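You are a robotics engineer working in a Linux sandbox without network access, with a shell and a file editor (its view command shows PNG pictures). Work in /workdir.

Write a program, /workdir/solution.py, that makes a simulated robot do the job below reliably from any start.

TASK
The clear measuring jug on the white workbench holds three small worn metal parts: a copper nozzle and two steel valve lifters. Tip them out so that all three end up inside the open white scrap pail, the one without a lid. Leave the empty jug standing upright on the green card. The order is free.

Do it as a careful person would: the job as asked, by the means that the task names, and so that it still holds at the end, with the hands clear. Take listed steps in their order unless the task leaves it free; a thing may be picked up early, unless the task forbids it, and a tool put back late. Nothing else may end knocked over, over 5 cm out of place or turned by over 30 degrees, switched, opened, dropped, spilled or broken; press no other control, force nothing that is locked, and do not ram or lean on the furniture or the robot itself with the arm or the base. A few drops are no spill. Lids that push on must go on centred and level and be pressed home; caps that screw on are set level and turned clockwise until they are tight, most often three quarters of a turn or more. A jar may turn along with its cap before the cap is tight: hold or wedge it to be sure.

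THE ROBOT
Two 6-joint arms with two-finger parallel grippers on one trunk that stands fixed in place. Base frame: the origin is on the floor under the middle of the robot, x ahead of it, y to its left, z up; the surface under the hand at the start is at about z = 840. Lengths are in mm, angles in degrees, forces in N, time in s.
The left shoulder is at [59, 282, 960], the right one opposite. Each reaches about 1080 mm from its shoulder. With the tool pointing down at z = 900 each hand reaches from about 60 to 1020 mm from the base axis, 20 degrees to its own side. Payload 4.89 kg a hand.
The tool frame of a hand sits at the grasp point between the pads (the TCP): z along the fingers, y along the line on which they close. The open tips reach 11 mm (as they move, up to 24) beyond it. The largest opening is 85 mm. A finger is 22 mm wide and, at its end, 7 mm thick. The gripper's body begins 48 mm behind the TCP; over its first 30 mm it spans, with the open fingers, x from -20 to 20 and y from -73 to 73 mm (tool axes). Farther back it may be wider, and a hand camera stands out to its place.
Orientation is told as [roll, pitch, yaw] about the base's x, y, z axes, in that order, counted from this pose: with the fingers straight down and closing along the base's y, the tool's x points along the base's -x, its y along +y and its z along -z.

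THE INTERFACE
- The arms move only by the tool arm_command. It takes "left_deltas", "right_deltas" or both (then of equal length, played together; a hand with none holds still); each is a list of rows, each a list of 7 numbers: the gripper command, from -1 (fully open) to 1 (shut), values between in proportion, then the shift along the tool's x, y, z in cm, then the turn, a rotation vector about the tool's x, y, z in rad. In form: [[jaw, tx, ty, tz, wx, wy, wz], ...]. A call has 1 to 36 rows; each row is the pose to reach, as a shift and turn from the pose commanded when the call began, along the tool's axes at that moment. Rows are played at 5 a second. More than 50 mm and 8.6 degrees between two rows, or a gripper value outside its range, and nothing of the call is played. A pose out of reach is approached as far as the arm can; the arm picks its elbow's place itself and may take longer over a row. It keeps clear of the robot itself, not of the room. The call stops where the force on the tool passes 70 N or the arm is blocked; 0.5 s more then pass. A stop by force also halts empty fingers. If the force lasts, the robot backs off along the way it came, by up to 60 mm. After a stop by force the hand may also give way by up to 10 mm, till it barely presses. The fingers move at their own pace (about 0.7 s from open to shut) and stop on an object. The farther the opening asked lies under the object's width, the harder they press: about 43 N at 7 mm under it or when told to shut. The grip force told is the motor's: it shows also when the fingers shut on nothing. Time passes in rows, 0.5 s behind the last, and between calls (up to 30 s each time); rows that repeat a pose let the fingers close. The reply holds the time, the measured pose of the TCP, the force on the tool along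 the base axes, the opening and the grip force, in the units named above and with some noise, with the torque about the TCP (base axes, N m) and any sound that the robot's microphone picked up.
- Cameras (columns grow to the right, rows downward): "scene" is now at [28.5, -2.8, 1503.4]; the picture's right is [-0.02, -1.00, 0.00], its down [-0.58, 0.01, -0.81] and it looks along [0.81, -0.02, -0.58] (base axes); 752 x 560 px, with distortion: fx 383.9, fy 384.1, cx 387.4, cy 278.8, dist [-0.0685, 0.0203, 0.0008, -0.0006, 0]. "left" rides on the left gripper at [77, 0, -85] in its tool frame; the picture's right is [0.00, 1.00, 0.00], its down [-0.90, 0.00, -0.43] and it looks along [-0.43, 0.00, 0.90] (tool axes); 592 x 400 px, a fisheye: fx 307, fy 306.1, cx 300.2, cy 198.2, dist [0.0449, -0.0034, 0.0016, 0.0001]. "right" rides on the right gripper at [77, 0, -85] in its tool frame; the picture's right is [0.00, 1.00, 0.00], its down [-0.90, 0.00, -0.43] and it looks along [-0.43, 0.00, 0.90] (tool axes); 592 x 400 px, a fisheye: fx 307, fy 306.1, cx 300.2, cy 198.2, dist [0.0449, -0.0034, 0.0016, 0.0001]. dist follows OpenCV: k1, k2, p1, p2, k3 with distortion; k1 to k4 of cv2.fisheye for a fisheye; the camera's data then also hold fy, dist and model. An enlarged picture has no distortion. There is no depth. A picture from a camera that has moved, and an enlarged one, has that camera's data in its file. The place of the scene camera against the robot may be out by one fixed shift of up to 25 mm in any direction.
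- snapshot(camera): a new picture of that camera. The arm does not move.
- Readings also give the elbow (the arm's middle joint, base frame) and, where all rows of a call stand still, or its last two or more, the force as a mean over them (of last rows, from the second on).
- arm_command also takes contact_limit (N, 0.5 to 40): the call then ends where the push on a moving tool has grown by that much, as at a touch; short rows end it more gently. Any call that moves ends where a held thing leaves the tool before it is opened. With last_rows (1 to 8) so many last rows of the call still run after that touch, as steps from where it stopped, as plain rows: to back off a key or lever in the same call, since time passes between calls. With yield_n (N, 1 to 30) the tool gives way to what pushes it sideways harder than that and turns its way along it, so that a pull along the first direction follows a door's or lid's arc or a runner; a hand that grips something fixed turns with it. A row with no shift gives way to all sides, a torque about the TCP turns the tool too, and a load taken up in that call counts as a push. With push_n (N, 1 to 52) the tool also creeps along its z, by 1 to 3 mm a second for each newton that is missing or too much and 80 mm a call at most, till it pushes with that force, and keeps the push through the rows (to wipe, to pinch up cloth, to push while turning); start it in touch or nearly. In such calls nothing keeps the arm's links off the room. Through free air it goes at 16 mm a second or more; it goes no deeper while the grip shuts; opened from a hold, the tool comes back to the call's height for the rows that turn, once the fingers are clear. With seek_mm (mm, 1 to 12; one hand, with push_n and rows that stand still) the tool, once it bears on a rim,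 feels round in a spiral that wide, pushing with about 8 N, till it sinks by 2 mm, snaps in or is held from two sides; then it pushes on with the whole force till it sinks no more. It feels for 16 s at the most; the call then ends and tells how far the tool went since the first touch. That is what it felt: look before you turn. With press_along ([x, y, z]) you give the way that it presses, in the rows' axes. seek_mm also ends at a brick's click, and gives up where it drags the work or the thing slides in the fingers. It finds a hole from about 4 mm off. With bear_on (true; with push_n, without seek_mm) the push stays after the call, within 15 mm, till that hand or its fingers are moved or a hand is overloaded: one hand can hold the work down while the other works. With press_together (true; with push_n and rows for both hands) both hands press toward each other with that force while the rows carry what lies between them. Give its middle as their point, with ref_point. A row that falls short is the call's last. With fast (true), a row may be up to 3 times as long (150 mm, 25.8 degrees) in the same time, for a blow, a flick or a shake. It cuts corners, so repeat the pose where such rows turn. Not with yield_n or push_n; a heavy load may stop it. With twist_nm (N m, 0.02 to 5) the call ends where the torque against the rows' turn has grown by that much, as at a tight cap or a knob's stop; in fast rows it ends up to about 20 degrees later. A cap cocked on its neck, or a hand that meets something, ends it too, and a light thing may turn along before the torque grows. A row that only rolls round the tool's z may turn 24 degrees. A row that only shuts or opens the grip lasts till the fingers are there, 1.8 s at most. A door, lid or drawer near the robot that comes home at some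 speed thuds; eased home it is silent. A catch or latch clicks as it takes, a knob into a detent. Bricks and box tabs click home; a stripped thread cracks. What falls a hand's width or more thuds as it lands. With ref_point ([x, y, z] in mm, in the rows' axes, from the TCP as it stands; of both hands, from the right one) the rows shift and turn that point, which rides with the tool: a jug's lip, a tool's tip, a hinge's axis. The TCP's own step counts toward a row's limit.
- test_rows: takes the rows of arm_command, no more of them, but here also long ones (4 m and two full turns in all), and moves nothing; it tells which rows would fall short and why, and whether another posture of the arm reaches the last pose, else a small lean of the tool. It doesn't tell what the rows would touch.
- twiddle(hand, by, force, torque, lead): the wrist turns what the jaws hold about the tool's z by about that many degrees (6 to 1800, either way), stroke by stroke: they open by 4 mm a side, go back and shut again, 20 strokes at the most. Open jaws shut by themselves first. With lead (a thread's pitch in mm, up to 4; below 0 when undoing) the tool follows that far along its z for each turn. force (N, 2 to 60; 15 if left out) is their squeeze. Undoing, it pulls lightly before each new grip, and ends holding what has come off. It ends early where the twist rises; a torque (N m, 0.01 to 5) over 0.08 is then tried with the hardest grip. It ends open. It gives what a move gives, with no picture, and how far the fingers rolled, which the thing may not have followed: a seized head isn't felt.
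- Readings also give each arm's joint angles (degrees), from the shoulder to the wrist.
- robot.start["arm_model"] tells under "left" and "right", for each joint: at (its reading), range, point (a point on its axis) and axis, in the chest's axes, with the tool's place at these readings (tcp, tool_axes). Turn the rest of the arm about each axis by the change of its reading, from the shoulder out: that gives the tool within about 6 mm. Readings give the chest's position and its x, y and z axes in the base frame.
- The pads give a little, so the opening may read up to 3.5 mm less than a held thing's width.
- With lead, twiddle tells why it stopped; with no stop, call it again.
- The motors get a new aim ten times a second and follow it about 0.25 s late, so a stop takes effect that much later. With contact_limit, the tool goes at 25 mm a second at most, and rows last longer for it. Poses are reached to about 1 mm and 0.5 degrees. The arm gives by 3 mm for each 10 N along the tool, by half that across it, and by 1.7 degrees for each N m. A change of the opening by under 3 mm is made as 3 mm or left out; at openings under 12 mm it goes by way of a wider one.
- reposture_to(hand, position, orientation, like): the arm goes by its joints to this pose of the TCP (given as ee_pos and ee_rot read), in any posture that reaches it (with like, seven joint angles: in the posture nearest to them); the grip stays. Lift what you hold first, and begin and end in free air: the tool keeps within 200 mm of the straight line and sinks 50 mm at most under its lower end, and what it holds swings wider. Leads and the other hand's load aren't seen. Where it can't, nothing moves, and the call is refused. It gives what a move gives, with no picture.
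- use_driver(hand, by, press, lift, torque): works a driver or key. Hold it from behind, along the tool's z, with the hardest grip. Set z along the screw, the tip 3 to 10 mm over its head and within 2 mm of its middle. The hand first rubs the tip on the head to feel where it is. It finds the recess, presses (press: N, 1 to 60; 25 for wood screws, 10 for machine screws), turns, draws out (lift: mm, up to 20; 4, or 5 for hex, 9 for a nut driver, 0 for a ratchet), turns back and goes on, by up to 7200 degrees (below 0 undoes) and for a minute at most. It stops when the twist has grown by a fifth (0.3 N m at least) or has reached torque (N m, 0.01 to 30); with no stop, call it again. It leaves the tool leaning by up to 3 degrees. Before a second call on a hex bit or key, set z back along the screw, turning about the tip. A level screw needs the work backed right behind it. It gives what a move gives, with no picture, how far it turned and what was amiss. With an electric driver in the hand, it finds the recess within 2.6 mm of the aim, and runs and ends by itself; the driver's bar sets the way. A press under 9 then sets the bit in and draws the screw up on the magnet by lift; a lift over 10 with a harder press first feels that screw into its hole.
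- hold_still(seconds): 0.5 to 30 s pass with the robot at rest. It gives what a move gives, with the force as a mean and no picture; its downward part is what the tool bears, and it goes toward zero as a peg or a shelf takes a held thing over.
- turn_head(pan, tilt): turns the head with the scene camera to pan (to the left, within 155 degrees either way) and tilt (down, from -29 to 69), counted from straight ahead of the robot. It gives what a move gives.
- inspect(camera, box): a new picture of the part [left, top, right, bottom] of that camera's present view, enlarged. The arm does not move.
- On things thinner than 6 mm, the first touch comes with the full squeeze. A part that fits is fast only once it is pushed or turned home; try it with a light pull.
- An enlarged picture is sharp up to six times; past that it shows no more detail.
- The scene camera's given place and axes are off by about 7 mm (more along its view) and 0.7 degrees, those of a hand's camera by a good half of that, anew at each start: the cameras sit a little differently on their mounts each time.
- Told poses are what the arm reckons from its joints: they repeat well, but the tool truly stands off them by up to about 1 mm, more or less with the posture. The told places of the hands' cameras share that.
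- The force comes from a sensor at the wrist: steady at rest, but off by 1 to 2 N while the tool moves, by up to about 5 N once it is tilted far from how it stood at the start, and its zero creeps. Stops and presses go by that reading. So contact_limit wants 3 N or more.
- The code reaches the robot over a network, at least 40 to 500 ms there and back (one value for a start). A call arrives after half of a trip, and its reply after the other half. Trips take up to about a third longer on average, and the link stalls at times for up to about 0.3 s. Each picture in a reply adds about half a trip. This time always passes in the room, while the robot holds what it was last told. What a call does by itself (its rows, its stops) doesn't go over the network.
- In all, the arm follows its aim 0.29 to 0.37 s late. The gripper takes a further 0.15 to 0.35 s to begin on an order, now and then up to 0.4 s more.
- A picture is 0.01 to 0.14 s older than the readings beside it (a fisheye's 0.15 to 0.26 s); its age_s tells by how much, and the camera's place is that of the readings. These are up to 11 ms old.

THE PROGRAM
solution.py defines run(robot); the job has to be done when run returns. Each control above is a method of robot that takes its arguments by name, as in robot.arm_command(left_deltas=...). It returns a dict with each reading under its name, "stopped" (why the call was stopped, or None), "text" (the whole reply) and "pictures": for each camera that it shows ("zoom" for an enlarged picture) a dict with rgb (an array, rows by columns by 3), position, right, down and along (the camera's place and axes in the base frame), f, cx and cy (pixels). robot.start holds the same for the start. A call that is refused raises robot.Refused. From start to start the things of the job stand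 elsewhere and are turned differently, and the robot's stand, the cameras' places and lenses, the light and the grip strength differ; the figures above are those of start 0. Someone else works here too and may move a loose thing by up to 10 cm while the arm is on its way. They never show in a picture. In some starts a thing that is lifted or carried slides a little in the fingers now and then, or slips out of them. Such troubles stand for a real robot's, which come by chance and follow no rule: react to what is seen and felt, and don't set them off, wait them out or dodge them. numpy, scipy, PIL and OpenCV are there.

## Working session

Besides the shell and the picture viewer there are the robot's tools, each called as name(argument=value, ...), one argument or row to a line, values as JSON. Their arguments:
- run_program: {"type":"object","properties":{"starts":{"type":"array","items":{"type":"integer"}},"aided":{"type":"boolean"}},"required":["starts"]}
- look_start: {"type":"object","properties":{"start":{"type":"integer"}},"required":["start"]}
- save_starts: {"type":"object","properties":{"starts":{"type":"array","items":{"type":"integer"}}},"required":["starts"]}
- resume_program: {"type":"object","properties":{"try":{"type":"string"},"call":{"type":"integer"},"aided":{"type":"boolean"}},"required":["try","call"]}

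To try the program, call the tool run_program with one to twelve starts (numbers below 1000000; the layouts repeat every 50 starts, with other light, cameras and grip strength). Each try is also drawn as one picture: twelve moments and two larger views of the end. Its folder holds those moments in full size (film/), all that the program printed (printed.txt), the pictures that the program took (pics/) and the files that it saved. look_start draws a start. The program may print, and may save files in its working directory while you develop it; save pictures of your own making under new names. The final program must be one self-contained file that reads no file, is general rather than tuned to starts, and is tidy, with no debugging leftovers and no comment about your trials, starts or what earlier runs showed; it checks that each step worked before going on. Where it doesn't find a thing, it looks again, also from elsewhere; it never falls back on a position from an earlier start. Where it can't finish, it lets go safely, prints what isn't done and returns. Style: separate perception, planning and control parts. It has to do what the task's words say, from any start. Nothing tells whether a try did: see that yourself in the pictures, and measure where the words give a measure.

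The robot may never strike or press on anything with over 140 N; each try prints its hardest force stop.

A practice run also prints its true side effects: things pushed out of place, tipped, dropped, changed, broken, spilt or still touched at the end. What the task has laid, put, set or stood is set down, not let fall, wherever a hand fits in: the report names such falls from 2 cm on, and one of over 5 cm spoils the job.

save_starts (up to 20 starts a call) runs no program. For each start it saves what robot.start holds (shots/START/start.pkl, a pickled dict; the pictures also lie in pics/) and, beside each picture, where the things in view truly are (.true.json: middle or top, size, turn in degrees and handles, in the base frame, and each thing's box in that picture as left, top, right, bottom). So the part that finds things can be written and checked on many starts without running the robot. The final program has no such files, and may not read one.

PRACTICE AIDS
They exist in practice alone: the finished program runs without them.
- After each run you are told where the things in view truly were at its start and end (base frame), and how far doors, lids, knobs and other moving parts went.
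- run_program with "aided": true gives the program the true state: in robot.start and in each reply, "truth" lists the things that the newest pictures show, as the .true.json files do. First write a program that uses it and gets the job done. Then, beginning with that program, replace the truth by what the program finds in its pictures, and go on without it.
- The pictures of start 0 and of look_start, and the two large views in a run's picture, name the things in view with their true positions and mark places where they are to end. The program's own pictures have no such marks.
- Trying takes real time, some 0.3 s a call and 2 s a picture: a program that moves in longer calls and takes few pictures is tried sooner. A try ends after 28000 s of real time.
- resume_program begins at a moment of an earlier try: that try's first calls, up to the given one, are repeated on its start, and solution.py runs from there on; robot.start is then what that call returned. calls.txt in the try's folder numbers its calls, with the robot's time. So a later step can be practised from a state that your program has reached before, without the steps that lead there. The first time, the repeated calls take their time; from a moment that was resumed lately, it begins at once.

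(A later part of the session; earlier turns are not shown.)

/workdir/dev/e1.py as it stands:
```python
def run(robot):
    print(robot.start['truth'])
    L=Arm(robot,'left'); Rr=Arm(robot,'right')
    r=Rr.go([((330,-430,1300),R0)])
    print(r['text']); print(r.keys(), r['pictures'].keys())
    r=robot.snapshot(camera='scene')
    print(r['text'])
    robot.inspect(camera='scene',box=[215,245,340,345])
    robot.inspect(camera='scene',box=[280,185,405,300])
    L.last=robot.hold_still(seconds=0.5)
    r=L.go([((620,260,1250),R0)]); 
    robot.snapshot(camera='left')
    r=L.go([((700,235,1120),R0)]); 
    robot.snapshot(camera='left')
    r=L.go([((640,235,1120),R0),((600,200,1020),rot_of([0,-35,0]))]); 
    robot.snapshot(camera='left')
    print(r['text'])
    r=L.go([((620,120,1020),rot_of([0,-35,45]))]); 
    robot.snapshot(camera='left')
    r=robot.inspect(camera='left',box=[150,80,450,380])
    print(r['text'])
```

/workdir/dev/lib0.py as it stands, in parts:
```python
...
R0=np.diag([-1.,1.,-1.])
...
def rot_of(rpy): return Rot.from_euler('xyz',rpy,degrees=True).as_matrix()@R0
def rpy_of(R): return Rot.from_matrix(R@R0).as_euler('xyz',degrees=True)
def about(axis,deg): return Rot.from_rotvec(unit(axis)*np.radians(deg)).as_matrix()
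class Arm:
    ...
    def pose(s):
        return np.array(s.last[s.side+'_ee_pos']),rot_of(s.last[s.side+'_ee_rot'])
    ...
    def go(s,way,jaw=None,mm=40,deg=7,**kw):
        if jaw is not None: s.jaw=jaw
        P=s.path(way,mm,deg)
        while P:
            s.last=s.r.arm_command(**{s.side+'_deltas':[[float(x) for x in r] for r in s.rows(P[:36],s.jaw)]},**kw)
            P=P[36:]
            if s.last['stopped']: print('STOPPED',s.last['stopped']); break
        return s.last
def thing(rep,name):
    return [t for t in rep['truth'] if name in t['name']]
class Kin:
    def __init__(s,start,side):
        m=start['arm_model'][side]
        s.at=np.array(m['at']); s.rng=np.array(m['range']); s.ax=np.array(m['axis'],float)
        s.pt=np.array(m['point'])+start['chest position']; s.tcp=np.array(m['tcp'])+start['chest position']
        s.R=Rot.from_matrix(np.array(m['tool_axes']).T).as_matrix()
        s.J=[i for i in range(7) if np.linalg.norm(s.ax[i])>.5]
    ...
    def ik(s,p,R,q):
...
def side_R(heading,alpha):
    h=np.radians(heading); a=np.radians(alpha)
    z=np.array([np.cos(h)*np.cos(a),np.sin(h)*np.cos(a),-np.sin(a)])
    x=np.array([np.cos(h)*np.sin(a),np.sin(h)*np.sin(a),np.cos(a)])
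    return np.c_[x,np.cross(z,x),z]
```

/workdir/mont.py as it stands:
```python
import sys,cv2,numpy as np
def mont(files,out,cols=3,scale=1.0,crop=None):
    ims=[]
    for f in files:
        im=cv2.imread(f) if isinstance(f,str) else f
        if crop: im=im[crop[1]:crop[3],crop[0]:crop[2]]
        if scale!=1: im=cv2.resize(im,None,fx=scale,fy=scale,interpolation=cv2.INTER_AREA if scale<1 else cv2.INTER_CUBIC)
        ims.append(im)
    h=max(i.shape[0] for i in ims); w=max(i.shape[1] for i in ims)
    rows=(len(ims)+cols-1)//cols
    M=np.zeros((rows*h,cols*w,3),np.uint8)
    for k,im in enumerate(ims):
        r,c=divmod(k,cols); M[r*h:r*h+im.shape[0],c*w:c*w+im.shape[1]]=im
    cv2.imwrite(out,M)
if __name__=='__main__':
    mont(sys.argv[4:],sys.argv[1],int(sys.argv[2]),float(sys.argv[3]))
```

run_program(
  starts=[0],
  aided=true,
)

```text
start 0: the program ran to its end; ended at 60 s after 38 calls; force stops 0; side effects: none; picture: runs/004_start0/film.png
truly, at the start (base frame, mm): torch nozzle middle [750.0, 205.0, 870.0], turned -45.0 degrees; white scrap pail middle [975.0, 99.0, 937.0], turned -117.0 degrees; valve lifter middle [737.0, 253.0, 869.0], turned -45.0 degrees; valve lifter middle [779.0, 239.0, 869.0], turned -45.0 degrees; measuring jug middle [746.0, 244.0, 912.0], turned 135.0 degrees; green parts card middle [595.0, 23.0, 840.0], turned -123.0 degrees
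truly, at the end (base frame, mm): white scrap pail middle [963.0, 81.0, 937.0], turned -118.0 degrees; measuring jug middle [583.0, 30.0, 913.0], turned 144.0 degrees; green parts card middle [596.0, 23.0, 840.0], turned -123.0 degrees; first aid cabinet door middle [605.0, -747.0, 1350.0], turned to 0.0 degrees (shut 0.0, open 105.0)
truly, parts that move: first aid cabinet door turns from 0 (shut) to 105 (open) degrees: 0 at the start, 0 to 0 on the way, 0 at the end
 lif', [959.0, 54.0, 985.0], 62.0, 156), ('valve lif', [962.0, 35.0, 998.0], -54.0, 153), ('measuring', [988.0, 174.0, 1138.0], 160.0, 105)]
pour120 t 34.4 [900.6, 174.5, 1144.8] F [1.7, -0.3, 2.5] T [0.1, 0.55, 0.07] gap 21.5 43.1 q [7.6, 33.4, 0.0, 71.6, 22.3, -90.6, -119.1] None ['heard: thud']
    p [('torch noz', [1016.0, 107.0, 852.0], -151.0, 90), ('valve lif', [974.0, 102.0, 853.0], -79.0, 90), ('valve lif', [1002.0, 64.0, 853.0], -8.0, 90), ('measuring', [980.0, 154.0, 1147.0], 160.0, 120)]
pour135 t 36.4 [894.1, 154.3, 1147.8] F [1.8, -0.4, 2.3] T [0.08, 0.51, 0.08] gap 21.5 42.4 q [8.8, 33.3, 0.0, 73.5, 27.3, -89.9, -134.0] None []
    p [('torch noz', [1016.0, 107.0, 852.0], -151.0, 90), ('valve lif', [974.0, 102.0, 853.0], -79.0, 90), ('valve lif', [1002.0, 64.0, 853.0], -8.0, 90), ('measuring', [973.0, 132.0, 1152.0], 161.0, 135)]
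back t 45.4 [912.1, 206.8, 1140.5] F [2.2, 0.9, 2.7] T [0.18, 0.69, -0.2] gap 21.5 42.4 q [-0.1, 39.1, 0.0, 49.5, -17.4, -70.5, -5.6] None []
still t 46.7 [912.2, 206.9, 1140.2] F [2.0, 1.1, 2.4] T [0.17, 0.64, -0.2] gap 21.5 42.6 q [-0.1, 39.1, 0.0, 49.5, -17.3, -70.5, -5.6] None []
    b [('measuring', [989.0, 179.0, 1133.0], 159.0, 0)]
above t 52.3 [515.9, 77.0, 940.7] F [1.2, -0.1, 2.8] T [0.43, 0.56, -0.03] gap 21.5 43.0 q [14.7, 8.6, 0.0, 127.3, 30.0, -70.2, -5.2] None []
    a [('measuring', [583.0, 30.0, 927.0], 144.0, 4)]
STOPPED stopped in row 6 (left hand): the force on the tool changed by as much as was asked; the commanded pose now lies on the row's line, as far along as the tool got
down t 54.6 [517.5, 77.0, 930.4] F [1.9, -0.2, 3.6] T [0.35, 0.49, -0.1] gap 21.5 42.9 q [14.7, 10.0, 0.0, 127.8, 32.1, -70.2, -5.2] stopped in row 6 (left hand): the force on the tool changed by as much as was asked; the commanded pose now lies on the row's line, as far along as the tool got []
time: 54.6
left_ee_pos: [517.5, 77.0, 930.4]
left_ee_rot: [1.0, 75.3, 145.9]
left_contact_force: [1.9, -0.2, 3.6]
left_torque: [0.35, 0.49, -0.1]
left_finger_gap: 21.5
left_grip_force: 42.9
left_joint angles: [14.7, 10.0, 0.0, 127.8, 32.1, -70.2, -5.2]
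left_elbow: [130.2, 393.9, 1378.9]
right_ee_pos
open t 56.5 [517.3, 77.1, 930.1] F [1.4, -0.3, 4.1] T [0.31, 0.41, -0.05] gap 84.7 0.0 q [14.9, 10.0, 0.0, 127.8, 32.1, -70.8, -5.3] None []
away t 59.0 [422.9, 144.1, 1111.0] F [1.7, 0.8, 2.9] T [0.13, 0.33, -0.14] gap 84.7 0.0 q [6.3, -17.2, 0.0, 114.5, -26.3, -65.4, -15.2] None []
    e [('measuring', [583.0, 30.0, 913.0], 144.0, 0)]
```

```bash
cd /workdir; head -24 runs/004_start0/printed.txt | cut -c1-330; P=runs/004_start0/pics; python3 mont.py v/m1.png 4 0.8 $(ls $P/*left.png | tail -n +2)
```

```text
[-35.07997576  16.69435862   0.          95.40673858 -51.31745947
 -31.4527114  -70.75410554]
rep t 6.2 [603.6, 385.8, 1069.4] F [1.6, 0.4, 3.9] T [0.3, 0.4, -0.14] gap 85.1 0.1 q [-35.1, 16.6, 0.0, 95.7, -50.8, -31.3, -70.6] None []
pre t 8.3 [627.0, 361.8, 944.4] F [1.3, -0.4, 4.5] T [0.46, 0.38, -0.05] gap 85.1 0.0 q [-33.7, 27.4, 0.0, 106.6, -11.0, -18.5, -53.4] None []
at t 11.0 [690.0, 302.2, 919.3] F [0.9, -0.7, 4.6] T [0.45, 0.38, 0.04] gap 85.1 0.0 q [-22.4, 29.9, 0.0, 102.4, 8.2, -27.2, -31.2] None []
shut t 13.1 [688.7, 301.1, 919.9] F [1.5, 0.2, 4.4] T [0.37, 0.4, -0.07] gap 21.5 42.7 q [-22.4, 30.1, 0.0, 102.0, 6.6, -27.0, -32.1] None []
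still t 14.5 [688.7, 301.1, 919.9] F [1.7, 0.2, 4.4] T [0.38, 0.38, -0.05] gap 21.5 43.0 q [-22.4, 30.1, 0.0, 102.0, 6.7, -27.0, -32.1] None []
    g [('torch noz', [750.0, 205.0, 870.0], -45.0, 0), ('valve lif', [737.0, 253.0, 869.0], -45.0, 0), ('valve lif', [779.0, 239.0, 869.0], -45.0, 0), ('measuring', [746.0, 244.0, 912.0], 135.0, 0)]
lift t 16.9 [688.6, 300.5, 960.2] F [1.0, -0.3, 0.4] T [0.66, 0.6, -0.02] gap 21.5 42.6 q [-22.4, 26.7, 0.0, 100.1, 1.3, -26.8, -32.8] None []
still t 18.3 [688.6, 300.5, 960.0] F [1.1, -0.5, 0.5] T [0.66, 0.6, -0.03] gap 21.5 43.1 q [-22.4, 26.7, 0.0, 100.1, 1.3, -26.8, -32.8] None []
    l [('torch noz', [749.0, 204.0, 910.0], -46.0, 1), ('valve lif', [737.0, 252.0, 909.0], -46.0, 1), ('valve lif', [779.0, 238.0, 909.0], -46.0, 1), ('measuring', [746.0, 243.0, 953.0], 134.0, 1)]
up t 21.2 [688.7, 302.1, 1144.9] F [1.4, -0.8, 0.4] T [0.67, 0.6, -0.03] gap 21.5 43.1 q [-22.6, 16.1, 0.0, 85.5, -22.9, -26.8, -31.3] None []
    u [('torch noz', [750.0, 206.0, 1096.0], -45.0, 0), ('valve lif', [737.0, 254.0, 1094.0], -45.0, 0), ('valve lif', [780.0, 240.0, 1095.0], -45.0, 0), ('measuring', [746.0, 245.0, 1138.0], 135.0, 0)]
over t 24.6 [912.3, 206.7, 1140.2] F [1.4, 1.2, 0.2] T [0.27, 0.81, -0.17] gap 21.5 42.7 q [-0.1, 39.0, 0.0, 49.8, -17.0, -70.5, -5.4] None []
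    o [('torch noz', [1008.0, 145.0, 1091.0], -20.0, 0), ('valve lif', [976.0, 183.0, 1090.0], -20.0, 0), ('valve lif', [1021.0, 188.0, 1090.0], -20.0, 0), ('measuring', [989.0, 179.0, 1133.0], 160.0, 0)]
pour60 t 28.2 [921.7, 230.8, 1145.5] F [1.5, 0.7, 0.2] T [0.09, 0.83, -0.1] gap 21.5 43.1 q [2.4, 36.3, 0.0, 57.4, -3.9, -85.5, -61.6] None []
    p [('torch noz', [1034.0, 216.0, 1087.0], -13.0, 64), ('valve lif', [1016.0, 224.0, 1087.0], -121.0, 64), ('valve lif', [1034.0, 226.0, 1102.0], -16.0, 64), ('measuring', [1001.0, 209.0, 1141.0], 160.0, 60)]
pour90 t 30.7 [914.6, 212.2, 1120.0] F [2.2, 0.3, 0.0] T [0.03, 0.81, -0.04] gap 21.5 42.5 q [4.9, 35.2, 0.0, 67.8, 13.1, -89.9, -90.0] None []
    p [('torch noz', [1033.0, 222.0, 1081.0], -21.0, 94), ('valve lif', [1016.0, 229.0, 1081.0], 13.0, 94), ('valve lif', [1026.0, 225.0, 1098.0], -21.0, 94), ('measuring', [994.0, 192.0, 1119.0], 160.0, 90)]
pour105 t 32.6 [908.5, 195.0, 1134.8] F [2.0, 0.5, -0.2] T [0.12, 0.7, 0.0] gap 21.5 43.2 q [6.3, 34.2, 0.0, 69.6, 17.9, -90.8, -104.7] None []
    p [('torch noz', [977.0, 45.0, 985.0], -36.0, 153), ('valve lif', [959.0, 54.0, 985.0], 62.0, 156), ('valve lif', [962.0, 35.0, 998.0], -54.0, 153), ('measuring', [988.0, 174.0, 1138.0], 160.0, 105)]
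pour120 t 34.4 [900.6, 174.5, 1144.8] F [1.7, -0.3, 2.5] T [0.1, 0.55, 0.07] gap 21.5 43.1 q [7.6, 33.4, 0.0, 71.6, 22.3, -90.6, -119.1] None ['heard: thud']
    p [('torch noz', [1016.0, 107.0, 852.0], -151.0, 90), ('valve lif', [974.0, 102.0, 853.0], -79.0, 90), ('valve lif', [1002.0, 64.0, 853.0], -8.0, 90), ('measuring', [980.0, 154.0, 1147.0], 160.0, 120)]
pour135 t 36.4 [894.1, 154.3, 1147.8] F [1.8, -0.4, 2.3] T [0.08, 0.51, 0.08] gap 21.5 42.4 q [8.8, 33.3, 0.0, 73.5, 27.3, -89.9, -134.0] None []
```

View /workdir/v/m1.png

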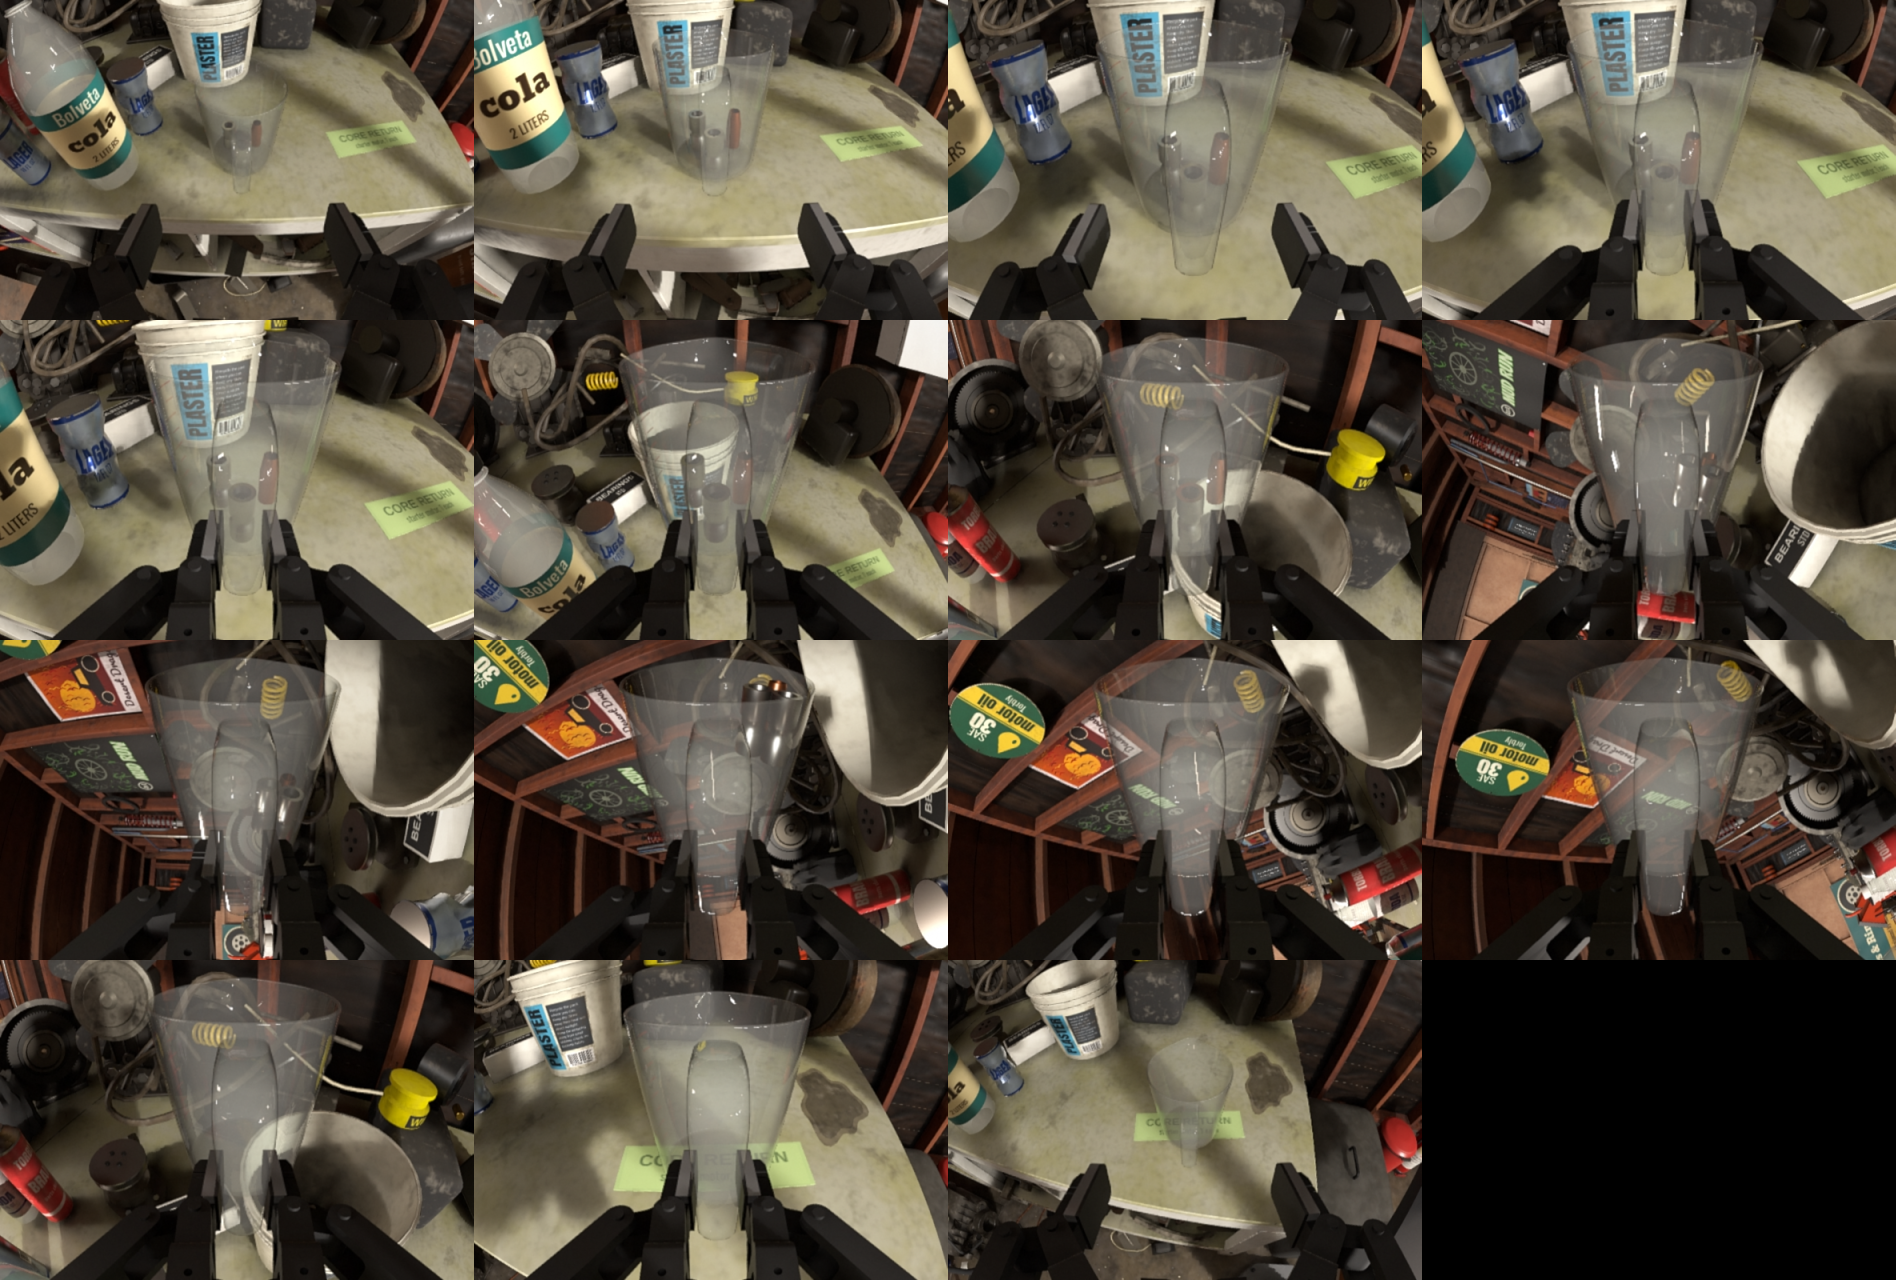

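```bash
cd /workdir; cat > dev/e3.py <<'E'
DATA=[]
Z=np.array([0,0,1.])
def hd(h): return np.array([np.cos(np.radians(h)),np.sin(np.radians(h)),0])
def keep(tag,r):
    DATA.append((tag,{k:v for k,v in r.items()})); return r
def show(tag,r,side='left'):
    ev=[l for l in r['text'].split('\n') if 'hear' in l]
    print(tag,'t',r['time'],r[side+'_ee_pos'],'F',r[side+'_contact_force'],'T',r[side+'_torque'],'gap',r[side+'_finger_gap'],r[side+'_grip_force'],r['stopped'] or '',ev or '')
def tru(tag,r):
    keep(tag,r)
    print('   ',tag,[(t['name'][:9],t['centre'],t['yaw'],t['tilt']) for t in r['truth'] if t['name'][:3] in('mea','whi','gre')]); return r
def proj(pic,P):
    d=np.atleast_2d(P)-pic['position']; x,y,z=d@pic['right'],d@pic['down'],d@pic['along']
    if pic.get('model')=='fisheye':
        r=np.hypot(x,y)+1e-9; th=np.arctan2(r,z); k=pic['dist']; g=th*(1+k[0]*th**2+k[1]*th**4)/r
        return np.c_[pic['f']*x*g+pic['cx'],pic['f']*y*g+pic['cy']]
    return np.c_[pic['f']*x/z+pic['cx'],pic['f']*y/z+pic['cy']]
def zoom(robot,cam,pic,c,rad):
    uv=proj(pic,c)[0]; w=pic['f']*rad/np.linalg.norm(c-pic['position']); H,W=pic['rgb'].shape[:2]
    b=[max(0,uv[0]-w*W/H),max(0,uv[1]-w),min(W,uv[0]+w*W/H),min(H,uv[1]+w)]
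    return robot.inspect(camera=cam,box=[int(x) for x in b])
def run(robot):
    try: job(robot)
    finally:
        pickle.dump(DATA,open('data.pkl','wb'))
def job(robot):
    T=robot.start
    L=Arm(robot,'left'); Rr=Arm(robot,'right'); K=Kin(T,'left')
    Rr.go([((330,-380,1300),R0)])
    L.go([((360,400,1300),R0)])
    robot.turn_head(pan=6,tilt=40)
    r=tru('scene',robot.snapshot(camera='scene')); sp=r['pictures']['scene']
    jug=thing(r,'jug')[0]; pail=thing(r,'scrap')[0]; card=thing(r,'card')[0]
    keep('bench',robot.inspect(camera='scene',box=[230,170,550,410]))
    keep('zjug',zoom(robot,'scene',sp,np.array(jug['centre']),130))
    c=np.array(jug['centre'])
    L.go([((c[0]-60,c[1],1200),rot_of([0,10,0]))])
    r=tru('top',robot.snapshot(camera='left')); jug=thing(r,'jug')[0]
    keep('ztop',zoom(robot,'left',r['pictures']['left'],np.array(jug['centre']),140))
    al=20
    flipped=False
    for att in range(4):
        h=jug['yaw']-180; s=hd(h); H=np.array(jug['handles'][0]); Rg=side_R(h,al)
        p=H-70*s+170*Z; R=side_R(h,35)
        if not flipped:
            L.go([(p+130*Z,R0)])
            q=K.ik(p,R,[0,10,0,110,30,-90,0])
            L.last=robot.reposture_to(hand='left',position=p.tolist(),orientation=rpy_of(R).tolist(),like=q.tolist()); flipped=True
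        else: L.go([(p,R)],jaw=-1)
        show('look',L.last)
        r=tru('look',robot.snapshot(camera='left')); j2=thing(r,'jug')[0]
        keep('zlook',zoom(robot,'left',r['pictures']['left'],np.array(j2['centre']),130))
        if np.linalg.norm(np.array(j2['handles'][0])-H)>6: print('MOVED at look'); jug=j2; continue
        L.go([(H-70*Rg[:,2],Rg)])
        r=tru('pre',robot.snapshot(camera='left')); j2=thing(r,'jug')[0]
        if np.linalg.norm(np.array(j2['handles'][0])-H)>6: print('MOVED at pre'); jug=j2; continue
        G=H-2*Rg[:,2]
        L.go([(G,Rg)],mm=15); show('at',L.last)
        r=tru('at',robot.snapshot(camera='left')); j2=thing(r,'jug')[0]
        if np.linalg.norm(np.array(j2['handles'][0])-H)>6:
            print('MOVED at at'); jug=j2; L.go([(H-90*Rg[:,2],Rg)]); continue
        L.go([(G,Rg)],jaw=1); show('shut',L.last)
        L.go([(G+20*Z,Rg)],mm=7); show('lift',L.last)
        r=tru('lift',robot.snapshot(camera='left'))
        if not L.last['stopped'] and L.last['left_finger_gap']>15:
            L.go([(G+225*Z,Rg)],mm=25); show('up',L.last)
            r=tru('up',robot.snapshot(camera='left'))
        if L.last['stopped'] or L.last['left_finger_gap']<15:
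            print('LOST'); print(L.last['text'][-400:]); robot.hold_still(seconds=1); r=tru('lost',robot.snapshot(camera='scene')); print(r['truth'])
            jug=thing(r,'jug')[0]
            p,R=L.pose(); L.go([(p,R)],jaw=-1); L.go([(p-80*R[:,2],R)])
            if jug['tilt']>20: return
            continue
        break
    r=tru('scene2',robot.snapshot(camera='scene')); pail=(thing(r,'scrap') or [pail])[0]
    pc=np.array(pail['centre']); rim=1035
    h2=-20; s2=hd(h2); D=np.cross(s2,Z)
    def pour(phi):
        Q=about(s2,phi); u=Q@Z; d=Q@D
        lip=97*s2+65*u+60*d; heel=97*s2-80*u+52*d
        p=pc-lip-45*D; p[2]=rim+20-min(lip[2],heel[2])
        return p,Q@side_R(h2,al)
    L.go([pour(0)],mm=30,deg=5); show('over',L.last)
    r=tru('over',robot.snapshot(camera='left')); pail=(thing(r,'scrap') or [pail])[0]; pc=np.array(pail['centre'])
    if L.last['stopped']: print('LOST'); tru('lost',robot.snapshot(camera='scene')); return
    L.go([pour(a) for a in np.arange(6,73,6)]); show('p72',L.last)
    r=tru('p72',robot.snapshot(camera='left'))
    L.go([pour(a) for a in [78,84,88,*np.arange(91,112,1.25),*np.arange(115,131,5)]]); show('p130',L.last)
    r=tru('p130',robot.snapshot(camera='left')); print([t['centre'] for t in r['truth'] if t['name'][:3] in ('tor','val')])
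    L.go([pour(a) for a in np.arange(123.5,-1,-6.5)]); show('back',L.last)
    tru('back',robot.snapshot(camera='left'))
    r=tru('scene3',robot.snapshot(camera='scene')); card=(thing(r,'card') or [card])[0]
    h3=-40; s3=hd(h3)
    C=np.array(card['centre'])-97*s3; C[2]=920; R3=side_R(h3,al)
    L.go([(C+220*Z,R3),(C+100*Z,R3)],mm=30); show('high',L.last)
    r=tru('high',robot.snapshot(camera='left')); card=(thing(r,'card') or [card])[0]
    C=np.array(card['centre'])-97*s3; C[2]=920
    L.go([(C+30*Z,R3)],mm=20); show('above',L.last)
    tru('above',robot.snapshot(camera='left'))
    L.go([(C-15*Z,R3)],mm=3,contact_limit=4); show('down',L.last)
    p,R=L.pose()
    L.go([(p,R)],jaw=-1)
    L.go([(p-70*R[:,2],R),(p-70*s3+170*Z,side_R(h3,35))]); show('away',L.last)
    tru('end',robot.snapshot(camera='left'))
E
cat dev/lib0.py dev/e3.py > solution.py
```

```text
(no output)
```

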